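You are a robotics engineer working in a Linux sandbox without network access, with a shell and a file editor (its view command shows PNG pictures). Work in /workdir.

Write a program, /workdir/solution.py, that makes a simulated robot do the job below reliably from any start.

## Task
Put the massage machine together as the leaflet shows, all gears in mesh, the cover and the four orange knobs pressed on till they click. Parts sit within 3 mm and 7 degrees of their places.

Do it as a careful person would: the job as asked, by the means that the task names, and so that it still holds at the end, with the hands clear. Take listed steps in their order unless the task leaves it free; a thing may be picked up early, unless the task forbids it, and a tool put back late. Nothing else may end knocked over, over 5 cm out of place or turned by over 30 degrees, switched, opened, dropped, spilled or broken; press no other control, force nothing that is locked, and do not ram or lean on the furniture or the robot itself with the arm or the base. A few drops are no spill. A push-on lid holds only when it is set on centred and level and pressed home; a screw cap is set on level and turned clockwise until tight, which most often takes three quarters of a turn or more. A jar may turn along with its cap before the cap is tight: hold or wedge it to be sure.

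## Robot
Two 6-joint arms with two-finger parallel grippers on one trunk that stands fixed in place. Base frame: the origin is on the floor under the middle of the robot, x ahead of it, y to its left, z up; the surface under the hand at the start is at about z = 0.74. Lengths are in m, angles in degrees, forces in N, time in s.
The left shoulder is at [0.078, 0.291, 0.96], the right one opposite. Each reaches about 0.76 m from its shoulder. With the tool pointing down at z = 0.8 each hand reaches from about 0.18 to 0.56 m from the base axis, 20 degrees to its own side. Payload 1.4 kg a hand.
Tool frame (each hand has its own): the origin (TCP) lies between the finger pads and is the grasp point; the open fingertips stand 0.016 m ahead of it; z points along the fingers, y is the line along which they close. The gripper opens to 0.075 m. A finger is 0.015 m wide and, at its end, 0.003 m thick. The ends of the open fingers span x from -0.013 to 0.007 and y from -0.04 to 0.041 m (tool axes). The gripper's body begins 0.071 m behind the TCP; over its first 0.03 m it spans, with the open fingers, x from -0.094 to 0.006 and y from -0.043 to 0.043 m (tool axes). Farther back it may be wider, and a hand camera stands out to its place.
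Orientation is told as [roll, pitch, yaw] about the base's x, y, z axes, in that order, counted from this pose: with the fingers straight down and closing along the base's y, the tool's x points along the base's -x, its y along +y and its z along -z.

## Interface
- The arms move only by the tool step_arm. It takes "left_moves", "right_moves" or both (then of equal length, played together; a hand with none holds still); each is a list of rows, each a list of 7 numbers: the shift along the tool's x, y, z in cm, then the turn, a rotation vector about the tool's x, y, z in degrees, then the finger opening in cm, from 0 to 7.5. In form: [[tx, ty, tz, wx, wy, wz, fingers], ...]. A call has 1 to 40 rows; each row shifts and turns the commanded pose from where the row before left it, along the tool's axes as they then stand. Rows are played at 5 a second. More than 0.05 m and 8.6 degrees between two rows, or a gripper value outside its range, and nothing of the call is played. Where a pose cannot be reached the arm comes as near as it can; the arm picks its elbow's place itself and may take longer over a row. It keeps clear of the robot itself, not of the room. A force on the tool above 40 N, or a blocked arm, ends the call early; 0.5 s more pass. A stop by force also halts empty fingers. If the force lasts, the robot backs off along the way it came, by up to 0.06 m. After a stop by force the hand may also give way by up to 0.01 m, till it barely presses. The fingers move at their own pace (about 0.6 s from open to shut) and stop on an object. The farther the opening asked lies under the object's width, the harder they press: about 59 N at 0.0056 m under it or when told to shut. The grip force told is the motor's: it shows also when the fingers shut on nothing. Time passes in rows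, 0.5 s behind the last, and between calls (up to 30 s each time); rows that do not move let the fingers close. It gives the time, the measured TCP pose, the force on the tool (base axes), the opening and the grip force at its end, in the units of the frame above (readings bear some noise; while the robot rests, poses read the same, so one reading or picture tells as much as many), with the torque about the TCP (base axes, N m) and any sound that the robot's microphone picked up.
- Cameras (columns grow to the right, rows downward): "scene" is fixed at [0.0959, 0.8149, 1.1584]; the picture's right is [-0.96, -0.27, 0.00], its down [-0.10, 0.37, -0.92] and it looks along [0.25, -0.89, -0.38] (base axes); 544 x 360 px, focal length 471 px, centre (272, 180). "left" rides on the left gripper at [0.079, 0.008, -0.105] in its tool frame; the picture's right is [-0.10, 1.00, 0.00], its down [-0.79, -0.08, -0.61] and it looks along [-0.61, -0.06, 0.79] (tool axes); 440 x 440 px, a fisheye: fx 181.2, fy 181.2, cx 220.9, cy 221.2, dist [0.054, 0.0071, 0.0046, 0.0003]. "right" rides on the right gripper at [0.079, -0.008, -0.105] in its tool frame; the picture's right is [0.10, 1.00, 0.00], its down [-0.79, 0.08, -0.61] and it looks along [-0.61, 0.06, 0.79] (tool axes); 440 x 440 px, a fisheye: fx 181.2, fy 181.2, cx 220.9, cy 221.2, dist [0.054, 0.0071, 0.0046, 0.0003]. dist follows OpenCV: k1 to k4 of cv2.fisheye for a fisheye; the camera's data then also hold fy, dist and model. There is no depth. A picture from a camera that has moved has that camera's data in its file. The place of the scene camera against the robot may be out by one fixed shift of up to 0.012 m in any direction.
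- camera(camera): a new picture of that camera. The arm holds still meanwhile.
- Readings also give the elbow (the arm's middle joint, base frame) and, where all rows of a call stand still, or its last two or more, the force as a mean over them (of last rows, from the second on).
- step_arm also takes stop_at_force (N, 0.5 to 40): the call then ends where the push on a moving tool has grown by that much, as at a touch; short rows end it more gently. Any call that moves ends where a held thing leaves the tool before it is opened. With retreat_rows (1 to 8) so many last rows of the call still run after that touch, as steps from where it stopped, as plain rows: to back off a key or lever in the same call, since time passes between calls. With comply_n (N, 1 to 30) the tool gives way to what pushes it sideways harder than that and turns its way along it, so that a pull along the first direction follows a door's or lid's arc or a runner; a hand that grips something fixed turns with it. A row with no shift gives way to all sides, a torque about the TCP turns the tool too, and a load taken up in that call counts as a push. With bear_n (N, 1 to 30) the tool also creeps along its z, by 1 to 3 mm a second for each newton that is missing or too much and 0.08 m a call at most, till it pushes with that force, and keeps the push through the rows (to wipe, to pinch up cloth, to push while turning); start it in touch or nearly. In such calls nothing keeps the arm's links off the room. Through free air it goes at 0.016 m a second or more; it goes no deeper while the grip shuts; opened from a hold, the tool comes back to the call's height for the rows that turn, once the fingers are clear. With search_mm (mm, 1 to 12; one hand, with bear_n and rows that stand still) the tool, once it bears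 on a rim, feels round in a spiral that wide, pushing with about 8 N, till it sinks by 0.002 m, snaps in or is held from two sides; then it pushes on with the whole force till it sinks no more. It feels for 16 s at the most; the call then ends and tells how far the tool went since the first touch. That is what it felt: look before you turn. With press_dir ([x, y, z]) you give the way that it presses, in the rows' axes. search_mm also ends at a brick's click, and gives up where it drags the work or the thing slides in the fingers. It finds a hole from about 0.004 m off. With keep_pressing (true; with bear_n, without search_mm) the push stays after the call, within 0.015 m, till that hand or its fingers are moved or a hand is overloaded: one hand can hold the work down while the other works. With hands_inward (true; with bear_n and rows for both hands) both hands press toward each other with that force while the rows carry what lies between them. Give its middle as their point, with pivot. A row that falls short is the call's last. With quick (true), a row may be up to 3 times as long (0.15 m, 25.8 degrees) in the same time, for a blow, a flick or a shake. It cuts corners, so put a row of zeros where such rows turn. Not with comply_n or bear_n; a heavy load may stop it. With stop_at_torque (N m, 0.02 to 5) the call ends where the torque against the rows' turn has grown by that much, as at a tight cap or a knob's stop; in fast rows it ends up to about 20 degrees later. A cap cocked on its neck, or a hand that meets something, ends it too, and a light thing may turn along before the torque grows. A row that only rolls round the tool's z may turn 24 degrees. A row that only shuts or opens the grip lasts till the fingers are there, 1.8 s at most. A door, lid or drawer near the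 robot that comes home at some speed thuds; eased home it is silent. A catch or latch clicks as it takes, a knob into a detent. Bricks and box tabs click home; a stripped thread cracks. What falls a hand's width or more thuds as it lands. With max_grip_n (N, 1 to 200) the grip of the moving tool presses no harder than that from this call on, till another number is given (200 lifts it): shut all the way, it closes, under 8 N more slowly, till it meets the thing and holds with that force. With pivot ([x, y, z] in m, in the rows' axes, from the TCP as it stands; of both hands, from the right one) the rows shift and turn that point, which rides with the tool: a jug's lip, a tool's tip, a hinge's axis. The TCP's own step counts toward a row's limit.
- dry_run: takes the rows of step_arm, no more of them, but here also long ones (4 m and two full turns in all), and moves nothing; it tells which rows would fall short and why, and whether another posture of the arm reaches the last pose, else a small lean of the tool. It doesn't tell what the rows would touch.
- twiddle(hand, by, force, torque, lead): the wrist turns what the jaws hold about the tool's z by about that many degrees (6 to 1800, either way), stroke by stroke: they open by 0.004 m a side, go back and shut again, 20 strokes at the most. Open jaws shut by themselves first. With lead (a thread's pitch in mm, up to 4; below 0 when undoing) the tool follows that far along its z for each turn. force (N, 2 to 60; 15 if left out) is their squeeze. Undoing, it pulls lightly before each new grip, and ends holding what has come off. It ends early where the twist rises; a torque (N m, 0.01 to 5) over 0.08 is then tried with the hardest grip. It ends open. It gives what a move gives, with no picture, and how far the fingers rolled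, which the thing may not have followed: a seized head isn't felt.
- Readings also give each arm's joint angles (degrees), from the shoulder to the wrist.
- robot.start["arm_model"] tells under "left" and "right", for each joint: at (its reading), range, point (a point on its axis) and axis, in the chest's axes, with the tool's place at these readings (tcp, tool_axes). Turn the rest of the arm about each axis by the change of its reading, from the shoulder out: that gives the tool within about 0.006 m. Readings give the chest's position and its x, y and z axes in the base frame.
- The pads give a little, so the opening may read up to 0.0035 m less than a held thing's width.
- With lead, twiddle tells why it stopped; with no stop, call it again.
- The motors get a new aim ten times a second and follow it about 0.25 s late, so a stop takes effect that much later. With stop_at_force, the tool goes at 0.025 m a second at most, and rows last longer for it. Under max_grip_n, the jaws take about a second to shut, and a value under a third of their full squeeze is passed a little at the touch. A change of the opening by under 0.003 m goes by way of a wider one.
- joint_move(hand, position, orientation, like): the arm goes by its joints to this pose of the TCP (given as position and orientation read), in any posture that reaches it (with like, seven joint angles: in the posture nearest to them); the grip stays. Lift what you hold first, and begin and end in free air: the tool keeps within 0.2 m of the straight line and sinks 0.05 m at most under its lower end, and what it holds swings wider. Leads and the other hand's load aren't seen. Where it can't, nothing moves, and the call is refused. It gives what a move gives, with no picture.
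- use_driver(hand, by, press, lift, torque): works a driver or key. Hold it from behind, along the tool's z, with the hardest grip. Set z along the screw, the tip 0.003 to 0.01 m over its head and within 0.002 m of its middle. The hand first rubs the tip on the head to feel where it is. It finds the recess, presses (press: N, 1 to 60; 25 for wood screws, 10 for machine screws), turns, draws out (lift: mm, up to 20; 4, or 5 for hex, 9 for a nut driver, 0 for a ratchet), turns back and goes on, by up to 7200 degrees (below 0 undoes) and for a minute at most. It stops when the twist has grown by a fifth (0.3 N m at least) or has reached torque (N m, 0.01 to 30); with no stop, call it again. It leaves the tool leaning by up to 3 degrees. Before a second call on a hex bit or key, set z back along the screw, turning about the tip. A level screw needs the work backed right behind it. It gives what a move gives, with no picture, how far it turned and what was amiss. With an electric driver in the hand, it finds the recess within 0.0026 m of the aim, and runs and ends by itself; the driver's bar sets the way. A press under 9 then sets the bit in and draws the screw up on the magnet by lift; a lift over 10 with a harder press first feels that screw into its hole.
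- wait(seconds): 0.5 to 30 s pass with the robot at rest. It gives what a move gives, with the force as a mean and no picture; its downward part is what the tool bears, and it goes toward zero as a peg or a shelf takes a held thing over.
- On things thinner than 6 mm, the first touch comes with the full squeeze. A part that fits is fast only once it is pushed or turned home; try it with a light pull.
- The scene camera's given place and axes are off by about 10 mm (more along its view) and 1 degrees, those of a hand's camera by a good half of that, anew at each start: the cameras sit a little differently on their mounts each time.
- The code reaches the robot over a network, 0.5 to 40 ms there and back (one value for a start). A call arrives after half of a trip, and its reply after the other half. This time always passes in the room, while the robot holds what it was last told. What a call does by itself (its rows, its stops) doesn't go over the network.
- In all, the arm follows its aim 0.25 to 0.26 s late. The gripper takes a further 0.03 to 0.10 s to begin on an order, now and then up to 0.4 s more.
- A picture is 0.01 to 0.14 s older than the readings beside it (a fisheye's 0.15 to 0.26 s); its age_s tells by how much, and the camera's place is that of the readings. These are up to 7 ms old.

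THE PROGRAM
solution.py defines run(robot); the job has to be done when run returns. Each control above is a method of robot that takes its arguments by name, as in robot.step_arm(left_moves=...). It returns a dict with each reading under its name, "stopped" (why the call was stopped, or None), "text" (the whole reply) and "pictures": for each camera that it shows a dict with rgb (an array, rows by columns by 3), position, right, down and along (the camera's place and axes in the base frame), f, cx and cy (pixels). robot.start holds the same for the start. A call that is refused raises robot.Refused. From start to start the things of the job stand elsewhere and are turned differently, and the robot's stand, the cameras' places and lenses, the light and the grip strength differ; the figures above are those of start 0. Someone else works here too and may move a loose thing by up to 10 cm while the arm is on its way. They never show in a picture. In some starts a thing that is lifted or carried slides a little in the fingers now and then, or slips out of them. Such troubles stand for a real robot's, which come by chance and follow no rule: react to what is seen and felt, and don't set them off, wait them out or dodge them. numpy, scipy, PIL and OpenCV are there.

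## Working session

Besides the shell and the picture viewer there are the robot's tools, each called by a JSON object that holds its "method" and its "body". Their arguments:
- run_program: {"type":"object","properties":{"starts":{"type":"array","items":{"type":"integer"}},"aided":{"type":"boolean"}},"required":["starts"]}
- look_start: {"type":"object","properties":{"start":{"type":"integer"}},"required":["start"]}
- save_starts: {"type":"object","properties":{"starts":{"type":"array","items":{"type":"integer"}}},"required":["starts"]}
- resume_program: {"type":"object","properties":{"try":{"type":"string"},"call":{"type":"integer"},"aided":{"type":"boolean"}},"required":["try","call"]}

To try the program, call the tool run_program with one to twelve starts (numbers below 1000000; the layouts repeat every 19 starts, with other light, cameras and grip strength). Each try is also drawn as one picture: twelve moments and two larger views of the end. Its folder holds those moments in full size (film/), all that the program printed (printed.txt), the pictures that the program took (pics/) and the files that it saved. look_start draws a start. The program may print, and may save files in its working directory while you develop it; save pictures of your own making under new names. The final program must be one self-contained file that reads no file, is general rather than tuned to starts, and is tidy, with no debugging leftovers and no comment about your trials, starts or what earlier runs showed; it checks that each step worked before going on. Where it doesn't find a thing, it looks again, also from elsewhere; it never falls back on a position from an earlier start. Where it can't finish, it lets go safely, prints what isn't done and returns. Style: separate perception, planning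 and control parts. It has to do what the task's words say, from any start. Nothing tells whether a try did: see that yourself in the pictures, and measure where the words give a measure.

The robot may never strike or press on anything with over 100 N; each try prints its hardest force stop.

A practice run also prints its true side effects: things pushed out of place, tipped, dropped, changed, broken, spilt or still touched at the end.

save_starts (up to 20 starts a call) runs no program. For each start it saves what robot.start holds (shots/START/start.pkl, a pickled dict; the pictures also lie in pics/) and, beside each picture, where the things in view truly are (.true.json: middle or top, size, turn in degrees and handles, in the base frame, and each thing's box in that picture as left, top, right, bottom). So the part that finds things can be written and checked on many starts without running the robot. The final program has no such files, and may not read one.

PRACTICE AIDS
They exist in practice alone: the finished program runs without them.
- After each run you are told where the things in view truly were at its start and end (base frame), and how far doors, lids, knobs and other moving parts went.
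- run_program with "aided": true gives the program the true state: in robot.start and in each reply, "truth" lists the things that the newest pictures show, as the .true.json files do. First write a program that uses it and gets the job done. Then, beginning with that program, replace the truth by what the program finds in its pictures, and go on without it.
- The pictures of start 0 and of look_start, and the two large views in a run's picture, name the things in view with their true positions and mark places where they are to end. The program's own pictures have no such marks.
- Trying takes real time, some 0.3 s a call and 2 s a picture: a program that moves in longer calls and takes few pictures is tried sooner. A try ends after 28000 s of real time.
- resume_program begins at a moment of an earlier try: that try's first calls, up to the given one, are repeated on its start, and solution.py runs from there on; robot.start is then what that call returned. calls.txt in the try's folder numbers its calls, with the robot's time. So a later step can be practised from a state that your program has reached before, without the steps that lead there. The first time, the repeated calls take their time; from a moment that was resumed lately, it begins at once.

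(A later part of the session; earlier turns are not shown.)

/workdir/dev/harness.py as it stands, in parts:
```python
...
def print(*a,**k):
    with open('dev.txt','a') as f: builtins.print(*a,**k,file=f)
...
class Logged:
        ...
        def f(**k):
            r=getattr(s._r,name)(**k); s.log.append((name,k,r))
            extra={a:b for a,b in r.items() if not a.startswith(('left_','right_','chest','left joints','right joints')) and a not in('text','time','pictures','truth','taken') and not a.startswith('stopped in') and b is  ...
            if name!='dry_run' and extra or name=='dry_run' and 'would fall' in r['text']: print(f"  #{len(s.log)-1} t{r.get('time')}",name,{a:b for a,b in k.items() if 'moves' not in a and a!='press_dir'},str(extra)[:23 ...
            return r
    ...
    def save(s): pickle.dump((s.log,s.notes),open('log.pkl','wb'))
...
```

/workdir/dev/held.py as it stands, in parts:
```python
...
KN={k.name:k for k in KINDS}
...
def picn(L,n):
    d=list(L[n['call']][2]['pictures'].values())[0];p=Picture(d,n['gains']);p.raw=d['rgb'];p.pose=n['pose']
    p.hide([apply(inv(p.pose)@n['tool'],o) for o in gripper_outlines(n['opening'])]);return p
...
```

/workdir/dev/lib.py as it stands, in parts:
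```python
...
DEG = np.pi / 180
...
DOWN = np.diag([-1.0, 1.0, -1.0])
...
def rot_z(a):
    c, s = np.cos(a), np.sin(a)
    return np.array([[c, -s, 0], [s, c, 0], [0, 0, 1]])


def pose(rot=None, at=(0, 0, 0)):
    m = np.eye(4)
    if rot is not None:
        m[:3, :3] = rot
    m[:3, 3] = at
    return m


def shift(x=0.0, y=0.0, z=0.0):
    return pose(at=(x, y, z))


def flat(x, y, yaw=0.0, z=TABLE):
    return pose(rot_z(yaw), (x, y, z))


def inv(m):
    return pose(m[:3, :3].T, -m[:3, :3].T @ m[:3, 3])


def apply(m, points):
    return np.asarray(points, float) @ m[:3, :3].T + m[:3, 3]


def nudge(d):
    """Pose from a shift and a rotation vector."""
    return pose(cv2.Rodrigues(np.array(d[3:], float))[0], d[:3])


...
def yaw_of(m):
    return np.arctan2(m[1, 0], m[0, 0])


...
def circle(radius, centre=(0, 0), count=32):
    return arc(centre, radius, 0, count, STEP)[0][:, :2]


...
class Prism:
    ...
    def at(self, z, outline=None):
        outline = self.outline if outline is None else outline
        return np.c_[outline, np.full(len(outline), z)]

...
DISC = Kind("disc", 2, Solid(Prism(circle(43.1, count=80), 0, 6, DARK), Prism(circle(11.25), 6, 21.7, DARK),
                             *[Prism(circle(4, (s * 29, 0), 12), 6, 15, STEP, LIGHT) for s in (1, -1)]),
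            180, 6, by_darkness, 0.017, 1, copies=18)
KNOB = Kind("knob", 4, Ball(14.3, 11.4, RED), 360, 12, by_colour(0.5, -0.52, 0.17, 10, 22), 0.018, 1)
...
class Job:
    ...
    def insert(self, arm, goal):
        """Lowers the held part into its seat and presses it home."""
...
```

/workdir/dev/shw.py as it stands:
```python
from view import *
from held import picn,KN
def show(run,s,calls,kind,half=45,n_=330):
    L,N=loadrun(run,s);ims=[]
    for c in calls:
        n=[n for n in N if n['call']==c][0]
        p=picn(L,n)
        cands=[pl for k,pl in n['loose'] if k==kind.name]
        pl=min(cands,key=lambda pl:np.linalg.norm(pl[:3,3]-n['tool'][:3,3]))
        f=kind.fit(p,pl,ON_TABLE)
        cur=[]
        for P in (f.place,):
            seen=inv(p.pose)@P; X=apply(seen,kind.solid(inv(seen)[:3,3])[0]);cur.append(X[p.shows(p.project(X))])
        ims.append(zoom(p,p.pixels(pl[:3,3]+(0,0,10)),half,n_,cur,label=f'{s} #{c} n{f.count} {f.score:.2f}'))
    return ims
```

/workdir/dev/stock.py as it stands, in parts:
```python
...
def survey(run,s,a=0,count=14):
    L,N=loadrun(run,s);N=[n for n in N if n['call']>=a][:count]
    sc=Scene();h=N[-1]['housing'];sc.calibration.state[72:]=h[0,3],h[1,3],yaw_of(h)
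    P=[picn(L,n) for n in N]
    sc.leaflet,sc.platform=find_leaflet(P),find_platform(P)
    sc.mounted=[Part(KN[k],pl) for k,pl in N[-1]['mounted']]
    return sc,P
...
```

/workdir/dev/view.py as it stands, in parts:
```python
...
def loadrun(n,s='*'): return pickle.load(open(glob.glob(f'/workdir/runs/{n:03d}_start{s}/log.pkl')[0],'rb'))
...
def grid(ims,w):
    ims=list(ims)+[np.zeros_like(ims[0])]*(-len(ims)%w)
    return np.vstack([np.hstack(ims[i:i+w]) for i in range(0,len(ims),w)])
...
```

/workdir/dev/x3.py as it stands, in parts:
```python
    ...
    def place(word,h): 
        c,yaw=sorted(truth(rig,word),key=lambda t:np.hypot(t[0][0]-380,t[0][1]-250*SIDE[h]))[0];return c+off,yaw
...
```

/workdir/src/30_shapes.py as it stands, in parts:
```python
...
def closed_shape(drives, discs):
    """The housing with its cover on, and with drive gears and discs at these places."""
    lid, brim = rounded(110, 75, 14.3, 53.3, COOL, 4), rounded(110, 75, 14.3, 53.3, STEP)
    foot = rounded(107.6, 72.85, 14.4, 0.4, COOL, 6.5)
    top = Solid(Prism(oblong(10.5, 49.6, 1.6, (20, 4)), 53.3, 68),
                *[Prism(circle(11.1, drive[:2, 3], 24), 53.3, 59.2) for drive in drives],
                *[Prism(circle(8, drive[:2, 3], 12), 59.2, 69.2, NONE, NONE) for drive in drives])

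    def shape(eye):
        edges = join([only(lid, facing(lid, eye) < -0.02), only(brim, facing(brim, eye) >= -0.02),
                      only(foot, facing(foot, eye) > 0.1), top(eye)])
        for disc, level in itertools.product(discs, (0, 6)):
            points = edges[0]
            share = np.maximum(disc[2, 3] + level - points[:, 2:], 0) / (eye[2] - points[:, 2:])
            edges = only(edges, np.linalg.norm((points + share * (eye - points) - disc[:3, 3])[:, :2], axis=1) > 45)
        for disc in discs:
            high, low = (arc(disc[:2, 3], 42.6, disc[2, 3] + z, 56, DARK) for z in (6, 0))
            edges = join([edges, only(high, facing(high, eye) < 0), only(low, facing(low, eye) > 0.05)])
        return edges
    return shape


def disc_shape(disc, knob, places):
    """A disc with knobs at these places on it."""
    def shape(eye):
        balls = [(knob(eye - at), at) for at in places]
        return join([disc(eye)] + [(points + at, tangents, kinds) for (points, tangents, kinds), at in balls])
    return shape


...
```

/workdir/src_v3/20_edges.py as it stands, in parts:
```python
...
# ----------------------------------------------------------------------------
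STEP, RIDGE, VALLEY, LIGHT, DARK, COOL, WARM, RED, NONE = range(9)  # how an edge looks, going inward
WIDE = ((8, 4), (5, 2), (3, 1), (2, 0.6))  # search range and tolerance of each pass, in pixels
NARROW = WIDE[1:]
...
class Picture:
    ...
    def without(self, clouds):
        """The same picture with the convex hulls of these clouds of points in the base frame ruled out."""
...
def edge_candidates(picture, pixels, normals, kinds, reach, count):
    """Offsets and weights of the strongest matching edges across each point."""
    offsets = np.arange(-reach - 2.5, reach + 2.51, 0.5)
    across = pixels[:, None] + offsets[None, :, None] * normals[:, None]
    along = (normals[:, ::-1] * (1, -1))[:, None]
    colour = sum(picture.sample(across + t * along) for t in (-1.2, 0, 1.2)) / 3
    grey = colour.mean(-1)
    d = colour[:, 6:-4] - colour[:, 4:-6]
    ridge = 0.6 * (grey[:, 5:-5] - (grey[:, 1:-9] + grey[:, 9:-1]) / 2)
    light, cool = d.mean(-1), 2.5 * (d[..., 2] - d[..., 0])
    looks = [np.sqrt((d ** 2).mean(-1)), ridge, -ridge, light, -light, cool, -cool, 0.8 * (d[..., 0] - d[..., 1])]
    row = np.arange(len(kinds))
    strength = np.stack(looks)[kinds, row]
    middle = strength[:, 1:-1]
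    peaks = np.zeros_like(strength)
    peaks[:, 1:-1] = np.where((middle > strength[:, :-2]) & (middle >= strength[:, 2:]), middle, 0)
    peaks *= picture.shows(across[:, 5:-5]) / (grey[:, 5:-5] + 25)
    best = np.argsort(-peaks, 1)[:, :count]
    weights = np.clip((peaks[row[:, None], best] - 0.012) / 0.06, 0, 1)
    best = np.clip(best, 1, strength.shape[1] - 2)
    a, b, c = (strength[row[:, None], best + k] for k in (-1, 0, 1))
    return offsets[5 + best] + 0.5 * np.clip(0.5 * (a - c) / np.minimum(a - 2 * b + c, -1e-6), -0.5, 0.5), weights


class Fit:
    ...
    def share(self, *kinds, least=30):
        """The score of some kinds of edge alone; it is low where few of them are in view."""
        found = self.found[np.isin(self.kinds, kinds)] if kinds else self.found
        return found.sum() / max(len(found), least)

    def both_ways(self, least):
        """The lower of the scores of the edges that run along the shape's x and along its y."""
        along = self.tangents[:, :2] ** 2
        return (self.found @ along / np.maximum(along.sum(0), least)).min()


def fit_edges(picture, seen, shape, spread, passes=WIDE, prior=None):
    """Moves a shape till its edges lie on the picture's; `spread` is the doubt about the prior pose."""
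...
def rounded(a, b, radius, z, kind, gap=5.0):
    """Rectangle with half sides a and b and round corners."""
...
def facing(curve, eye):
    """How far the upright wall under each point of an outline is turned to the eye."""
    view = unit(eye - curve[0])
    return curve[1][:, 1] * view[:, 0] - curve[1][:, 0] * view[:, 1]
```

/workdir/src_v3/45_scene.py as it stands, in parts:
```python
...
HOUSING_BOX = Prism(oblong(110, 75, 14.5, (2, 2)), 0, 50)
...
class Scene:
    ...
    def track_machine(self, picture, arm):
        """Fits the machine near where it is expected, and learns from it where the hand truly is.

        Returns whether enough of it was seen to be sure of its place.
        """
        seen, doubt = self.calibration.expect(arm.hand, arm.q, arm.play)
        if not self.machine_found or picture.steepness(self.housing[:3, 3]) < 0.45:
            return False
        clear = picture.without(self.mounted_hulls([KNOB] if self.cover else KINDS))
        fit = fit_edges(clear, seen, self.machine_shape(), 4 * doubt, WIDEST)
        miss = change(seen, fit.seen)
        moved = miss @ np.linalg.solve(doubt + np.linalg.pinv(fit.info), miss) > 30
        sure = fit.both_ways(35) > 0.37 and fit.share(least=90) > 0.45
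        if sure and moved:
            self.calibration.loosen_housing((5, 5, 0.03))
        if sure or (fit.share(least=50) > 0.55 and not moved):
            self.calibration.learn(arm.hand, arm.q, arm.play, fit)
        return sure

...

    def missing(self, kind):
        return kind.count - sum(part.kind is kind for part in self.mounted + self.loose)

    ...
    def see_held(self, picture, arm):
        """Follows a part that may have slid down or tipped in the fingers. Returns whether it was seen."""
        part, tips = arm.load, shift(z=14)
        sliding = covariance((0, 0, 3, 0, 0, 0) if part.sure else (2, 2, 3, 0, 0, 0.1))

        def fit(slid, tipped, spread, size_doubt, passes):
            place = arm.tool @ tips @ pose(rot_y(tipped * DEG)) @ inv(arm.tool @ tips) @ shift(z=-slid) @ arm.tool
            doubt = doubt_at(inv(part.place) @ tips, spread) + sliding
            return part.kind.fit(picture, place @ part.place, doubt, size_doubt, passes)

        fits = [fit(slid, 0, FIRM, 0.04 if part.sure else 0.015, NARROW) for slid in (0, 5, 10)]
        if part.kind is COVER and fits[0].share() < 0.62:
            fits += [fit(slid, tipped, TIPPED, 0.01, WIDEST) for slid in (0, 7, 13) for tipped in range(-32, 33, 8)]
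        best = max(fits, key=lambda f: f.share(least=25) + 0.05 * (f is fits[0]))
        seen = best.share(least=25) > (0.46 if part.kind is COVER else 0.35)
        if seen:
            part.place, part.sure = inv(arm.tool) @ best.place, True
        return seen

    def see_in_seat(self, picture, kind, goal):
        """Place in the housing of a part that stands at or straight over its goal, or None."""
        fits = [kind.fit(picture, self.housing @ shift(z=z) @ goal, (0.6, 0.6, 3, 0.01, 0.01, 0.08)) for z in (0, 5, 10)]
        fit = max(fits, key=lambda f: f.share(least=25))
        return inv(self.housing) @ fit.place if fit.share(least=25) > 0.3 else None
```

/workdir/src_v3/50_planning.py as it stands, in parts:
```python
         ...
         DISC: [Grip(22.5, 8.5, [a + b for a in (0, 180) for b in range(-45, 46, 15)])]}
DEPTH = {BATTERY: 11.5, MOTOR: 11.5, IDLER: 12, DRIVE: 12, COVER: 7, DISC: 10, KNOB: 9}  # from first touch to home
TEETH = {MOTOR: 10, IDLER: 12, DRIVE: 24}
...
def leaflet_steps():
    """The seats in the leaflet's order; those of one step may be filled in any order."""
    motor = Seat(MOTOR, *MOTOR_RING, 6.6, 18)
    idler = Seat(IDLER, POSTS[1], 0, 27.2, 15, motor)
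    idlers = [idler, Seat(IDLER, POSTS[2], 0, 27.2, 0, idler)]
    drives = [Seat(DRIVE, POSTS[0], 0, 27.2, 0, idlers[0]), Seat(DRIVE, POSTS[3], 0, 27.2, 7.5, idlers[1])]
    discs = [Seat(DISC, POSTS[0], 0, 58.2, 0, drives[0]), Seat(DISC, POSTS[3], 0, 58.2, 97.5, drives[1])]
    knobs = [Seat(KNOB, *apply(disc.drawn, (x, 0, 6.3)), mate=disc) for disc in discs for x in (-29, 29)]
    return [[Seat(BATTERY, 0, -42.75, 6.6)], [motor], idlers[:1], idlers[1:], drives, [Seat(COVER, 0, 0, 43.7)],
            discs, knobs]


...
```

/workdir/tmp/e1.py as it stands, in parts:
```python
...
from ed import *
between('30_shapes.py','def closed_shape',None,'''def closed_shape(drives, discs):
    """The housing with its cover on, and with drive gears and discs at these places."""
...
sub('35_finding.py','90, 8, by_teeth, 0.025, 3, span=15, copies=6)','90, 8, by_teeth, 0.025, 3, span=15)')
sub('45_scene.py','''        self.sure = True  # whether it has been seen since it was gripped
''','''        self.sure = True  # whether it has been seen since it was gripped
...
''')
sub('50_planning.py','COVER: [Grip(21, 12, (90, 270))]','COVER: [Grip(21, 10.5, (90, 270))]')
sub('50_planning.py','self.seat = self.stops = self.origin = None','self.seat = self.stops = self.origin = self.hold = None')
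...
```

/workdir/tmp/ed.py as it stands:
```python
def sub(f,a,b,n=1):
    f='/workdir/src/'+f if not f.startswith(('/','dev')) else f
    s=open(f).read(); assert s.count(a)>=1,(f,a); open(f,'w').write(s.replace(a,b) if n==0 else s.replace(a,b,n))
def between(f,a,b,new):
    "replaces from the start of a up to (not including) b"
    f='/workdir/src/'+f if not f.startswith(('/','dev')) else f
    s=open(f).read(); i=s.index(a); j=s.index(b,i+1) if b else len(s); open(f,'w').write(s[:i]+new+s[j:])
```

View /workdir/tmp/a.png

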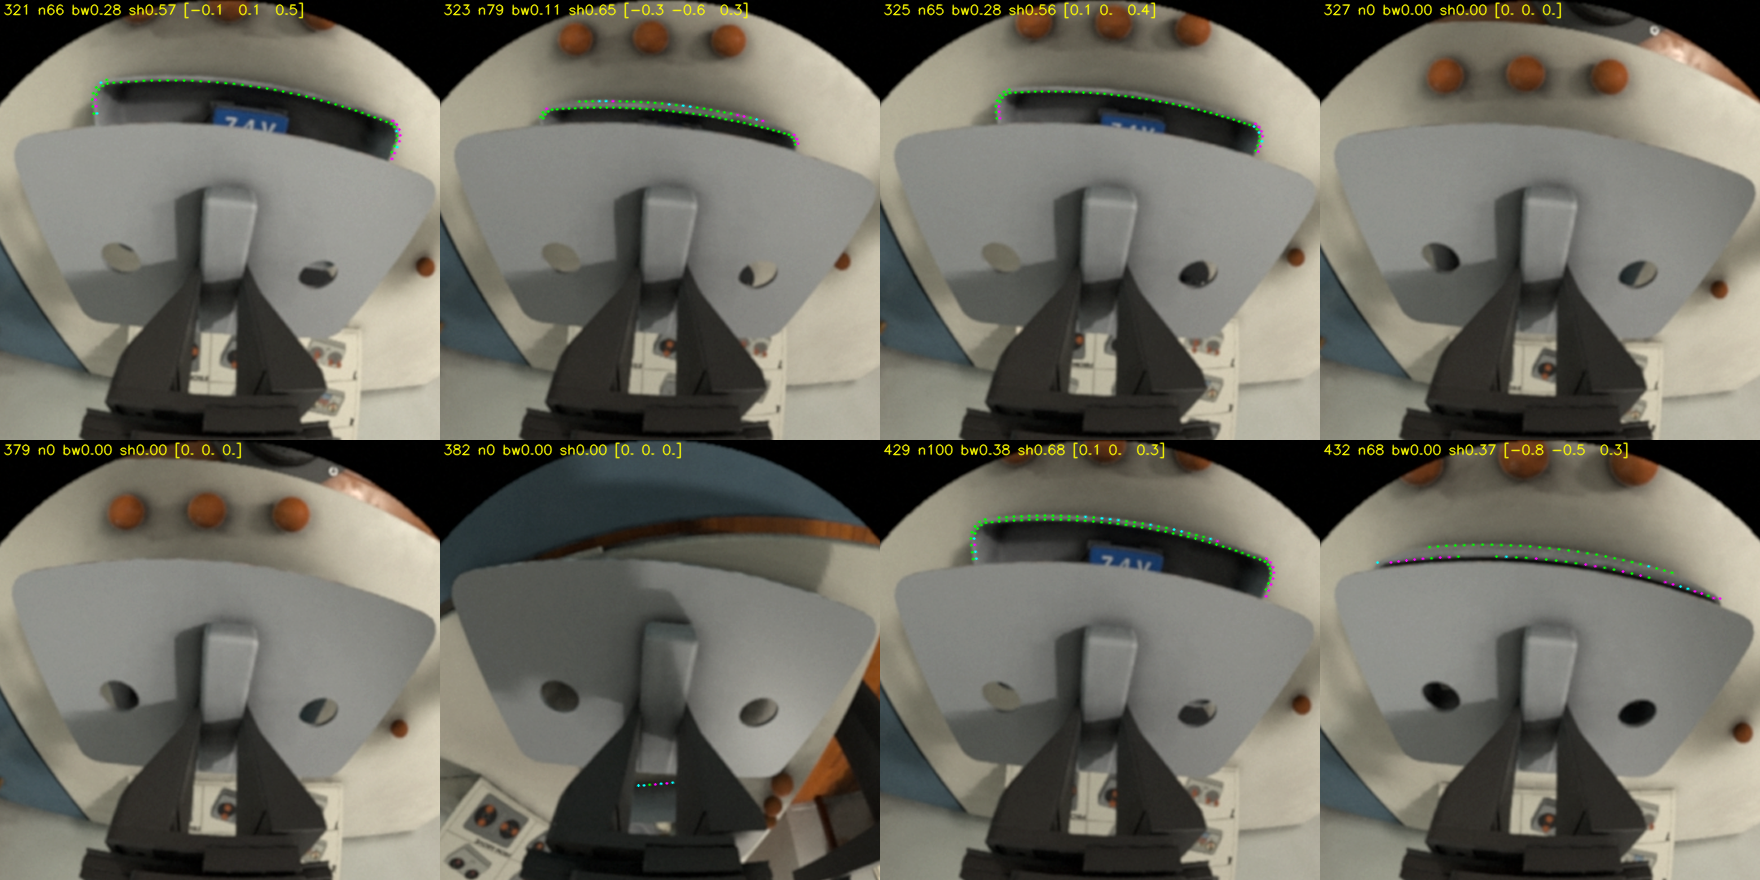

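```bash
cd /workdir; export OMP_NUM_THREADS=1 OPENBLAS_NUM_THREADS=1; python - <<'E'
import sys;sys.path.insert(0,'tmp')
from ed import *
sub('20_edges.py','STEP, RIDGE, VALLEY, LIGHT, DARK, COOL, WARM, RED, NONE = range(9)','STEP, RIDGE, VALLEY, LIGHT, DARK, COOL, WARM, RED, GREY, NONE = range(10)')
sub('20_edges.py','''    light, cool = d.mean(-1), 2.5 * (d[..., 2] - d[..., 0])
    looks = [np.sqrt((d ** 2).mean(-1)), ridge, -ridge, light, -light, cool, -cool, 0.8 * (d[..., 0] - d[..., 1])]
''','''    step, light, cool = np.sqrt((d ** 2).mean(-1)), d.mean(-1), 2.5 * (d[..., 2] - d[..., 0])
    looks = [step, ridge, -ridge, light, -light, cool, -cool, 0.8 * (d[..., 0] - d[..., 1]),
             np.maximum(cool, 0.7 * step)]
''')
sub('30_shapes.py','''rounded(110, 75, 14.3, 53.3, COOL, 4), rounded(110, 75, 14.3, 53.3, STEP)
    foot = rounded(107.6, 72.85, 14.4, 0.4, COOL, 6.5)''','''rounded(110, 75, 14.3, 53.3, GREY, 4), rounded(110, 75, 14.3, 53.3, STEP)
    foot = rounded(107.6, 72.85, 14.4, 0.4, GREY, 6.5)''')
sub('45_scene.py','''        sure = fit.both_ways(35) > 0.37 and fit.share(least=90) > 0.45
''','''        sure = fit.both_ways(35 if moved else 18) > 0.37 and fit.share(least=90 if moved else 60) > 0.45
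''')
sub('45_scene.py','''    def missing(self, kind):''','''    def past_walls(self, picture, place):
        """The picture without those walls of the housing that may hide a part at this place in it."""
        x, y, z = np.abs(apply(inv(self.housing), place[:3, 3]))
        low, high = (apply(self.housing, HOUSING_BOX.at(level)) for level in (0, HOUSING_BOX.high))
        near = facing((low, np.roll(low, -1, 0) - low), picture.pose[:3, 3]) > 0
        panels = np.stack([low, high, np.roll(high, -1, 0), np.roll(low, -1, 0)], 1)
        return picture.without(panels[near] if x < 105 and y < 70 and z < 42 else [])

    def missing(self, kind):''')
sub('45_scene.py','''        part, tips = arm.load, shift(z=14)
''','''        part, tips = arm.load, shift(z=14)
        picture = self.past_walls(picture, arm.tool @ part.place)
''')
between('45_scene.py','    def see_in_seat',None,'''    def see_in_seat(self, picture, kind, goal):
        """Place in the housing of a part that stands at or straight over its goal, or None."""
        picture = self.past_walls(picture, self.housing @ goal)
        fits = [kind.fit(picture, self.housing @ shift(z=z) @ goal, (0.6, 0.6, 3, 0.01, 0.01, 0.08))
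                for z in (0, 5, 10)]
        fit = max(fits, key=lambda f: f.share(least=25))
        return inv(self.housing) @ fit.place if fit.share(least=25) > 0.3 else None

    def see_disc_turn(self, picture, disc):
        """Finds anew, by its pins and its knobs, how a mounted disc is turned."""
        knobs = [part for part in self.mounted
                 if part.kind is KNOB and np.linalg.norm((part.place - disc.place)[:2, 3]) < DISC.solid.radius]
        shape = disc_shape(DISC.solid, KNOB.solid, [apply(inv(disc.place), knob.place[:3, 3]) for knob in knobs])
        seen = inv(picture.pose) @ self.housing @ disc.place
        fits = [fit_edges(picture, seen @ pose(rot_z(turn * DEG)), shape, (0.7, 0.7, 0.7, 0.015, 0.015, 0.08), NARROW)
                for turn in (0, -8, 8, -16, 16)]
        fit = max(fits, key=lambda f: f.share(LIGHT, RED, least=100) + 0.02 * (f is fits[0]))
        if fit.share(LIGHT, RED, least=100) > 0.1:
            turn = disc.place @ pose(rot_z(yaw_of(inv(seen) @ fit.seen))) @ inv(disc.place)
            for part in knobs + [disc]:
                part.place = turn @ part.place
''')
sub('50_planning.py','apply(disc.drawn, (x, 0, 6.3))','apply(disc.drawn, (x, 0, 7.5))')
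sub('50_planning.py','DISC: 10, KNOB: 9}','DISC: 10, KNOB: 8}')
E
./build.sh dev/none.py; grep -n -B12 -A3 "arm was blocked" runs/022_start12/dev.txt | cut -c1-260; grep -B6 -A2 "not between" runs/022_start15/dev.txt | cut -c1-200; cat dev/stock.py
```

```text
217-  #308 bear6 est [-0.2  0.1 -3.   0.1 -0.   0.1] true  F [-2.9 -2.4  0.8] w27.2
218-  #309 look est [ 0.1 -0.1 -3.4  0.1 -0.   0.1] true [-1.   0.1 -1.  31.4  0. ] F [-2.9 -2.4  0.8] w27.2
219-  #309 home? knob [-0.1 -0.3 -1.8  0.1 -0.   0. ] true [-1.   0.1 -1.  31.4  0. ]
220-NOTE press
221-  #311 at grasp [-210.8 -102.5] z 773.9
222-  #313 trim [ 0.7 -0.3 -1.3] -> [ 0.7 -0.3 -1.3] [-0.  -0.1  0.1] n 0
223-  #314 t422.7 step_arm {'bear_n': 10} {'heard': 'snap'}
224-DONE knob [-0.3  0.2 -1.8 -0.  -0.1  0. ] true [-0.8 -1.8  1.  31.4  0. ]
225-  #319 tNone dry_run {} {'left hand would fall short': "row 6, 7 (row 6: the arm would meet the robot's body; short by 0.026 m and 0.0 degrees; another posture of the arm reaches the last pose)"}
226-  #320 tNone dry_run {} {'left hand would fall short': "row 6 (row 6: the arm would meet the robot's body; short by 0.006 m and 0.0 degrees; another posture of the arm reaches the last pose)"}
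227-  #321 tNone dry_run {} {'right hand would fall short': "row 6 (row 6: the arm would meet the robot's body; short by 0.011 m and 0.0 degrees; another posture of the arm reaches the last pose)"}
228-  #322 tNone dry_run {} {'left hand would fall short': "row 6, 7 (row 6: the arm would meet the robot's body; short by 0.025 m and 0.0 degrees; another posture of the arm reaches the last pose)"}
229:  #324 t434.9 step_arm {} {'stopped': "stopped in row 23 (right hand): the arm was blocked (arm near the robot's body); the commanded pose is now the measured one", 'stops so far': 1}
230-  #325 t435.6 joint_move {'hand': 'right', 'position': [0.211, 0.0045, 0.8261], 'orientation': [-0.9, -5.4, 74.7], 'like': [64.9, 27.3, 0.0, 106.2, 41.0, 90.0, -9.8]} {'stops so far': 1}
231:SETBACK the right hand was stopped: stopped in row 23 (right hand): the arm was blocked (arm near the robot's body); the commanded pose is now the measured one
232-  #326 t441.5 step_arm {} {'stops so far': 1}
233-  #327 tNone dry_run {} {'left hand would fall short': "row 4, 5, 6, 7 (row 4: the arm would meet the robot's body; short by 0.004 m and 0.0 degrees; another posture of the arm reaches the last pose)"}
234-  #328 tNone dry_run {} {'left hand would fall short': "row 6 (row 6: the arm would meet the robot's body; short by 0.014 m and 0.0 degrees; another posture of the arm reaches the last pose)"}
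  votes [  6.8  -4.  -18.8 -23.6 -20.1  -5.6]
  #149 loose True [633.5 235. ] 58 true-est [-0.5  0.3 -0.4  0.3  0. ]
  votes [ 18.2  -1.7 -33.6 -45.1 -39.1 -11.4]
  #152 loose True [634.3 235.2] 58 true-est [-0.3 -0.5 -0.2  0.1  0. ]
#152 t220 PICK drive gear left lean 30 heading -17 width 22 cost 3.7 
  #154 loose False [634.3 235.2] 58 true-est [-0.3 -0.5 -0.2  0.1  0. ]
SETBACK the drive gear is not between the fingers
  votes [ 19.8  -9.6 -51.  -65.8 -56.6 -20.9]
  #159 loose True [634.1 235.5] 58 true-est [ 0.  -0.3 -0.2  0.2  0. ]
import sys;sys.path.insert(0,'/workdir/dev')
from shw import *
def survey(run,s,a=0,count=14):
    L,N=loadrun(run,s);N=[n for n in N if n['call']>=a][:count]
    sc=Scene();h=N[-1]['housing'];sc.calibration.state[72:]=h[0,3],h[1,3],yaw_of(h)
    P=[picn(L,n) for n in N]
    sc.leaflet,sc.platform=find_leaflet(P),find_platform(P)
    sc.mounted=[Part(KN[k],pl) for k,pl in N[-1]['mounted']]
    return sc,P
def explain(sc,P,kind,at):
    P=[sc.table_only(p) for p in P]
    axes=[np.arange(a-80,a+80,2.) for a in at];pts=np.stack(np.meshgrid(*axes,TABLE+kind.level),-1)[:,:,0]
    V=[TopView(p,pts) for p in P];S=[kind.spot(v) for v in V]
    marks=cv2.GaussianBlur(sum(v.weight*np.maximum(s,0) for v,s in zip(V,S))/(sum(v.weight for v in V)+.1),(0,0),1)
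    print('mark',marks[33:48,33:48].max(),'w',np.array([v.weight[40,40] for v in V]),'spot',np.array([s[35:46,35:46].max() for s in S]))
    ims=[]
    for i in np.argsort([-v.weight[40,40] for v in V])[:4]:
        f=kind.seek(P[i],flat(*at));print(i,'share %.2f'%f.share(least=40),f.count,f.place[:3,3])
        X=apply(f.seen,kind.solid(inv(f.seen)[:3,3])[0]);X=X[P[i].shows(P[i].project(X))]
        ims.append(zoom(P[i],P[i].pixels(np.r_[at,750]),60,330,[X],label=i,gain=1.1))
    save(grid(ims,4))
if __name__=='__main__':
    run,s,a=map(int,sys.argv[1:4]);explain(*survey(run,s,a),KN[sys.argv[4]],list(map(float,sys.argv[5:7])))
```

```bash
cd /workdir; export OMP_NUM_THREADS=1 OPENBLAS_NUM_THREADS=1; cat > tmp/t3.py <<'E'
import sys;sys.path.insert(0,'/workdir/dev')
from shw import *
L,N=loadrun(22,12)
def rd(r,h): return pose(Rotation.from_euler('xyz',r[h+'_orientation'],degrees=True).as_matrix()@DOWN,np.array(r[h+'_position'])*1e3)
for c in (323,324):
    T=rd([l[2] for l in L[:c] if 'right_position' in l[2]][-1],'right');print(c,L[c][0],L[c][2]['text'][:200])
    for i,r in enumerate(L[c][1]['right_moves']):
        T=T@nudge(np.r_[np.array(r[:3])*10,np.radians(r[3:6])])
        if i%2==0 or i>18: print(i+1,T[:3,3].round(),Rotation.from_matrix(T[:3,:3]@DOWN).as_euler('xyz',degrees=True).round())
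E
python tmp/t3.py | cut -c1-250; cat > tmp/v7.py <<'E'
import sys;sys.path.insert(0,'/workdir/dev')
from shw import *
ims=[]
for a in sys.argv[2:]:
    run,s,c=map(int,a.split(':'));ims+=show(run,s,[c],KN[sys.argv[1]],60,400)
save(grid(ims,4))
E
python tmp/v7.py "drive gear" 22:15:152 22:15:154 22:15:159 22:15:161
```

```text
323 dry_run every row is in reach
1 [ 350. -294.  915.] [-2. -5. 25.]
3 [212.   5. 828.] [-1. -6. 75.]
5 [208.   8. 782.] [-1. -6. 75.]
7 [208.   8. 782.] [-1. -6. 75.]
9 [212.   5. 828.] [-1. -6. 75.]
11 [294. -38. 868.] [ 2. -5. 31.]
13 [331. -66. 867.] [ 3. -5.  9.]
15 [325. -66. 822.] [ 3. -5.  9.]
17 [331. -66. 867.] [ 3. -5.  9.]
324 step_arm time: 434.9
left_position: [0.2835, 0.4224, 0.9503]
left_orientation: [0.3, -1.7, -2.1]
left_wrist_force: [0.7, -0.4, 0.3]
left_torque: [-0.01, -0.02, 0.01]
left_grip_width: 0.0484
left_finger_force: 
1 [ 288. -421.  950.] [-3. -4.  1.]
3 [ 317. -383.  940.] [-3. -4.  9.]
5 [ 338. -339.  929.] [-2. -5. 17.]
7 [ 352. -290.  918.] [-2. -5. 25.]
9 [ 355. -237.  906.] [-2. -5. 33.]
11 [ 349. -184.  893.] [-2. -6. 41.]
13 [ 333. -131.  880.] [-1. -6. 48.]
15 [307. -81. 867.] [-1. -6. 56.]
17 [271. -36. 853.] [-1. -6. 64.]
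19 [226.   2. 839.] [-0. -7. 72.]
20 [212.   7. 836.] [-1. -6. 75.]
21 [211.   5. 819.] [-1. -6. 75.]
22 [210.   4. 810.] [-1. -5. 75.]
23 [210.   4. 810.] [-1. -5. 75.]
```

View /workdir/tmp/a.png

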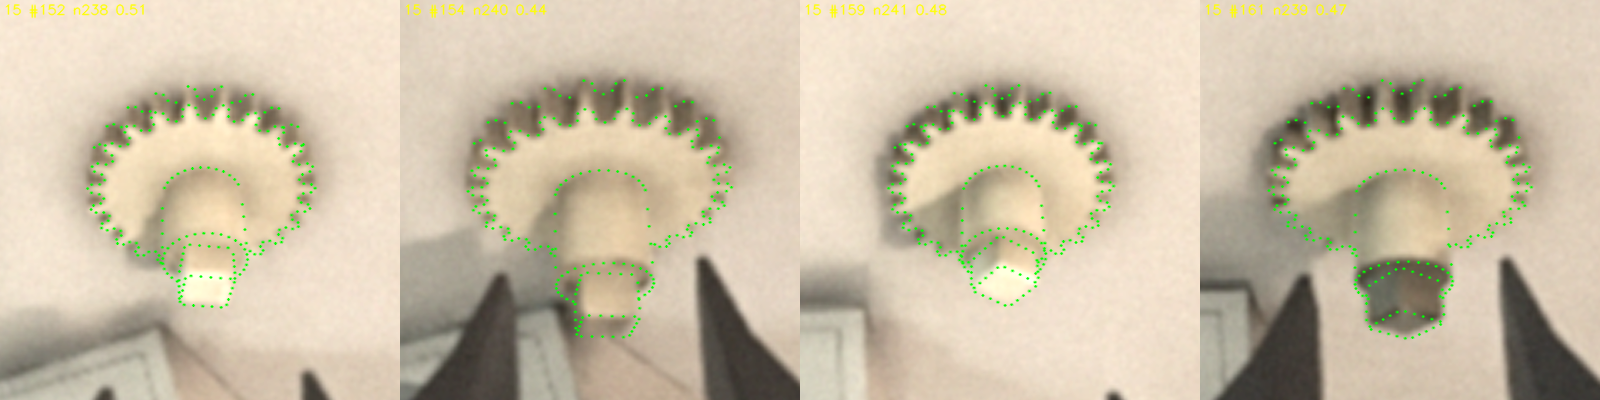

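```bash
cd /workdir; export OMP_NUM_THREADS=1 OPENBLAS_NUM_THREADS=1; cat > tmp/t3.py <<'E'
import sys;sys.path.insert(0,'/workdir/dev')
from stock import *
L,N=loadrun(22,12)
print(L[324][2]['text'][-900:])
sc,P=survey(22,12);print(sc.platform[0,3],yaw_of(sc.platform)/DEG)
n=[n for n in N if n['call']>324][0];print(n['call'],n['tool'][:3,3])
n=[n for n in N if n['call']<324][-1];print(n['tool'][:3,3],L[n['call']][2][n['hand']+'_position'],n['hand'],[(k,p[:2,3]) for k,p in n['loose']])
n=[n for n in N if n['call']<324 and n['hand']=='right'][-1];print(n['tool'][:3,3],L[n['call']][2][n['hand']+'_position'])
E
python tmp/t3.py; cat > tmp/t4.py <<'E'
import sys;sys.path.insert(0,'/workdir/dev')
from shw import *
from collections import defaultdict
T=defaultdict(list);F=defaultdict(list);rng=np.random.default_rng(0)
for s in (1,2,4,5,6,8,9,12,15,16,17,18):
    L,N=loadrun(22,s)
    for n in N[14:]:
        if n['load'] or not n['loose']: continue
        k,pl=min(n['loose'],key=lambda e:np.linalg.norm(e[1][:3,3]-n['tool'][:3,3]))
        if np.linalg.norm((pl-n['tool'])[:2,3])>25: continue
        K=KN[k];p=picn(L,n)
        def best(pl): return max([K.fit(p,pl@shift(*at),(4,4,1,.006,.006,.05)) for at in ((0,0),*circle(5,count=4))],key=lambda f:f.share(least=40))
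        f=best(pl);T[k].append(f.share(least=40))
        for r in (rng.uniform(12,25),rng.uniform(25,70)):
            a=rng.uniform(0,6.28);g=best(f.place@flat(r*np.cos(a),r*np.sin(a),rng.uniform(-.2,.2),0))
            if np.linalg.norm((g.place-f.place)[:2,3])>5 and min(np.linalg.norm((g.place-q)[:2,3]) for _,q in n['loose'])>5: F[k].append(g.share(least=40))
for k in T: print(k,len(T[k]),'true',np.sort(T[k])[:6],np.median(T[k]).round(2),'false',len(F[k]),np.sort(F[k])[::-1][:6])
E
python tmp/t4.py
```

```text
34.9
left_position: [0.2835, 0.4224, 0.9503]
left_orientation: [0.3, -1.7, -2.1]
left_wrist_force: [0.7, -0.4, 0.3]
left_torque: [-0.01, -0.02, 0.01]
left_grip_width: 0.0484
left_finger_force: 0.2
left_joint angles: [-24.5, 3.5, 0.0, 107.4, 67.4, 89.5, -26.6]
left_elbow: [0.0931, 0.3151, 1.2229]
right_position: [0.211, 0.0045, 0.8261]
right_orientation: [-0.9, -5.4, 74.7]
right_wrist_force: [0.4, -0.2, -1.8]
right_torque: [0.02, -0.03, 0.03]
right_grip_width: 0.0488
right_finger_force: 0.1
right_joint angles: [64.9, 27.3, 0.0, 106.2, 41.0, 90.0, -9.8]
right_elbow: [0.12, -0.1719, 1.195]
right joints allow a turn about the tool's z of: [130.0, -20.0]
chest position: [-0.0001, 0.0, 0.9602]
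chest axes: [[1.0, 0.0, 0.0], [0.0, 1.0, 0.0], [0.0, 0.0, 1.0]]
stops so far: 1
stopped in row 23 (right hand): the arm was blocked (arm near the robot's body); the commanded pose is now the measured one
155.0 0.0
336 [234.58 -11.82 809.32]
battery 32 true [0.03 0.64 0.7  0.7  0.7  0.72] 0.8 false 62 [0.54 0.5  0.49 0.47 0.44 0.42]
motor 26 true [0.52 0.53 0.54 0.55 0.56 0.57] 0.62 false 52 [0.43 0.39 0.38 0.35 0.35 0.34]
idler 55 true [0.5  0.52 0.57 0.59 0.6  0.6 ] 0.65 false 110 [0.37 0.33 0.32 0.3  0.3  0.28]
drive gear 71 true [0.   0.01 0.13 0.15 0.24 0.36] 0.54 false 139 [0.25 0.23 0.22 0.2  0.19 0.19]
cover 31 true [0.55 0.57 0.58 0.6  0.6  0.61] 0.71 false 61 [0.4  0.34 0.32 0.31 0.26 0.26]
disc 62 true [0.58 0.61 0.61 0.61 0.62 0.62] 0.67 false 120 [0.28 0.23 0.23 0.23 0.22 0.22]
knob 108 true [0.   0.02 0.02 0.02 0.3  0.48] 0.84 false 205 [0.23 0.2  0.18 0.18 0.17 0.16]Traceback (most recent call last):
  File "/workdir/tmp/t3.py", line 7, in <module>
    n=[n for n in N if n['call']<324][-1];print(n['tool'][:3,3],L[n['call']][2][n['hand']+'_position'],n['hand'],[(k,p[:2,3]) for k,p in n['loose']])
                                                                ~~~~~~~~~~~~~~~^^^^^^^^^^^^^^^^^^^^^^^
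KeyError: 'right_position'
```

```bash
cd /workdir; export OMP_NUM_THREADS=1 OPENBLAS_NUM_THREADS=1; python dev/stock.py 22 9 0 "drive gear" 666 -116; cp tmp/a.png tmp/b.png;  python dev/stock.py 22 9 0 "drive gear" 657 148; python -c "
from PIL import Image;import numpy as np
Image.fromarray(np.vstack([np.array(Image.open(f'/workdir/tmp/{x}.png')) for x in 'ba'])).save('/workdir/tmp/a.png')"
```

```text
mark 0.4323071109029537 w [0.02 0.15 0.12 0.09 0.04 0.09 0.03 0.09 0.25 0.14 0.06 0.22 0.25 0.22] spot [0.05 0.13 0.15 0.24 0.35 0.44 0.26 0.46 0.45 0.34 0.4  1.67 1.2  1.76]
8 share 0.26 246 [ 668.25 -114.34  739.86]
12 share 0.33 240 [ 666.38 -115.23  740.09]
11 share 0.43 245 [ 667.12 -114.21  740.06]
13 share 0.39 239 [ 665.3  -115.56  740.05]
mark 0.45290586511271413 w [0.   0.01 0.   0.24 0.24 0.25 0.08 0.   0.09 0.   0.   0.   0.07 0.06] spot [0.   0.17 0.3  1.11 0.79 1.3  0.63 0.01 0.19 0.   0.   0.   0.98 0.28]
5 share 0.40 242 [659.12 152.8  739.93]
4 share 0.35 246 [660.54 151.97 739.89]
3 share 0.39 243 [657.31 156.27 739.96]
8 share 0.32 247 [658.86 152.46 739.77]
```

View /workdir/tmp/a.png

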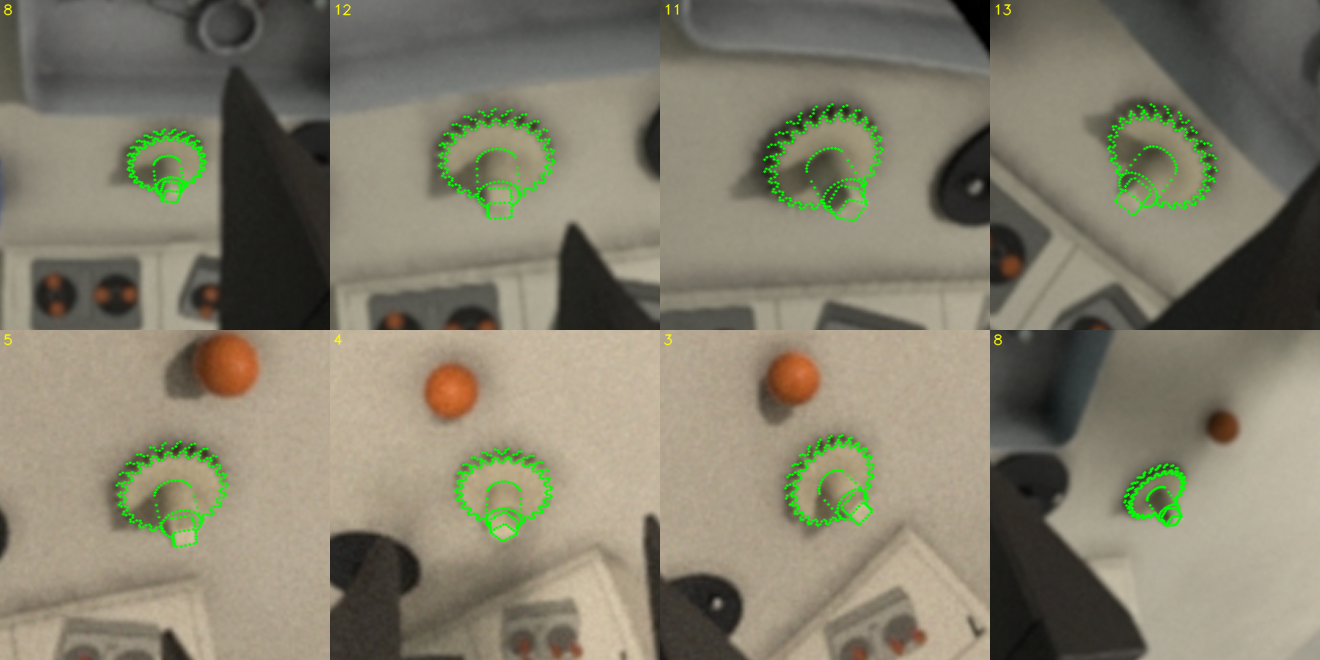

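```bash
cd /workdir; for s in 3 11; do grep -E "PICK cover|left the tool|slipped" runs/021_start$s/dev.txt | cut -c1-150; done; grep -h -E "PICK disc|slipped" runs/022_start{2,8}/dev.txt | cut -c1-120;  grep -A14 "PICK cover" runs/021_start3/dev.txt | grep -E "PICK|look|gripped" | cut -c1-150 | head -24
```

```text
#251 t398 PICK cover right lean 0 heading 95 width 21 cost 0.3 
#342 t534 PICK cover right lean 0 heading -85 width 21 cost 1.0 
  #350 t542.8 step_arm {} {'stopped': 'stopped in row 1 (right hand): the held thing left the tool; the commanded pose is now the measured one'}
SETBACK a part slipped out of the right hand
#384 t604 PICK cover right lean 10 heading 96 width 21 cost 0.3 
#499 t790 PICK cover left lean 20 heading -84 width 21 cost 1.5 
#179 t270 PICK cover right lean 10 heading 98 width 21 cost 0.3 
  #188 t279.9 step_arm {} {'stopped': 'stopped in row 8 (right hand): the held thing left the tool; the commanded pose is now the measured one'}
SETBACK a part slipped out of the right hand
#222 t346 PICK cover right lean 10 heading -87 width 21 cost 0.3 
#206 t313 PICK disc left lean 10 heading -36 width 22.5 cost 1.7 
#228 t356 PICK disc left lean 30 heading -106 width 22.5 cost 3.4 via table
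SETBACK the disc slipped out of the fingers
#269 t440 PICK disc left lean 30 heading -79 width 22.5 cost 3.6 via table
#286 t471 PICK disc right lean 0 heading 83 width 22.5 cost 1.1 
SETBACK a part slipped out of the right hand
#327 t540 PICK disc right lean 0 heading 47 width 22.5 cost 1.3 
#213 t308 PICK disc right lean 0 heading 134 width 22.5 cost 1.3 
#242 t342 PICK disc left lean 0 heading -73 width 22.5 cost 2.9 
SETBACK the disc slipped out of the fingers
#286 t405 PICK disc right lean -4 heading 30 width 22.5 cost 3.4 
#251 t398 PICK cover right lean 0 heading 95 width 21 cost 0.3 
  #257 gripped True w21.6 [-0.9 -0.2 26.3]
  #260 look est [-0.9 54.2 42.4  0.1  0.1  0.2] true [-1.2 52.1 33.8  1.  15. ] F [-0.9 -1.4 -0.6] w21.2
  #263 look(no machine) est [-1.3 13.9 28.2  1.9  0.4  0.1] true [-1.6 12.1 18.8  0.  12. ] F [ 6.5  5.8 -2.2] w21.2
  #268 look(no machine) est [-1.3 13.7 26.2  2.3  0.5 -0.3] true [-1.6 12.1 17.8  0.  12. ] F [5.8 3.1 7.4] w21.2
#342 t534 PICK cover right lean 0 heading -85 width 21 cost 1.0 
  #348 gripped True w21.6 [ 0.5  0.  26.6]
#384 t604 PICK cover right lean 10 heading 96 width 21 cost 0.3 
  #389 gripped True w21.6 [ 2.1 -0.2 27.2]
  #392 look est [-3.5 59.  46.5  0.6  0.9  0.3] true [-3.1 55.1 33.8  3.  28. ] F [0.4 0.6 1.5] w21.2
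  #395 look(no machine) est [-6.  15.6 32.9  2.4  1.3 -0.6] true [-6.5 13.2 18.8  0.  15. ] F [ 5.4  3.7 -1.3] w20.9
  #401 look(no machine) est [-3.3 14.4 31.8  2.7  0.9  0.1] true [-3.6 12.1 16.8  0.  13. ] F [ 6.1  3.2 10.6] w20.9
#499 t790 PICK cover left lean 20 heading -84 width 21 cost 1.5 
  #505 gripped True w21.6 [ 3.7  1.1 29. ]
  #508 look(no machine) est [ 3.  58.5 46.7 -0.3  0.7 -0.3] true [ 2.2 62.  37.8  0.  10. ] F [-1.2  0.3  2.2] w21.2
  #510 look est [ -2.4  -0.7 100.7   0.4  -0.3   0.1] true [-1.9  3.1 91.8  1.   9. ] F [ 0.3 -0.2 -1. ] w21.2
  #512 look(no machine) est [-3.4 -1.  28.5  0.8 -0.7  0.2] true [-2.9  3.1 18.8  1.   9. ] F [ 0.2 -0.1  1. ] w21.2
  #517 look(no machine) est [ 0.7  0.2 21.   0.1  0.4 -0.1] true [ 1.1  4.  10.8  0.   8. ] F [-1.3  1.5  8.6] w21.2
```

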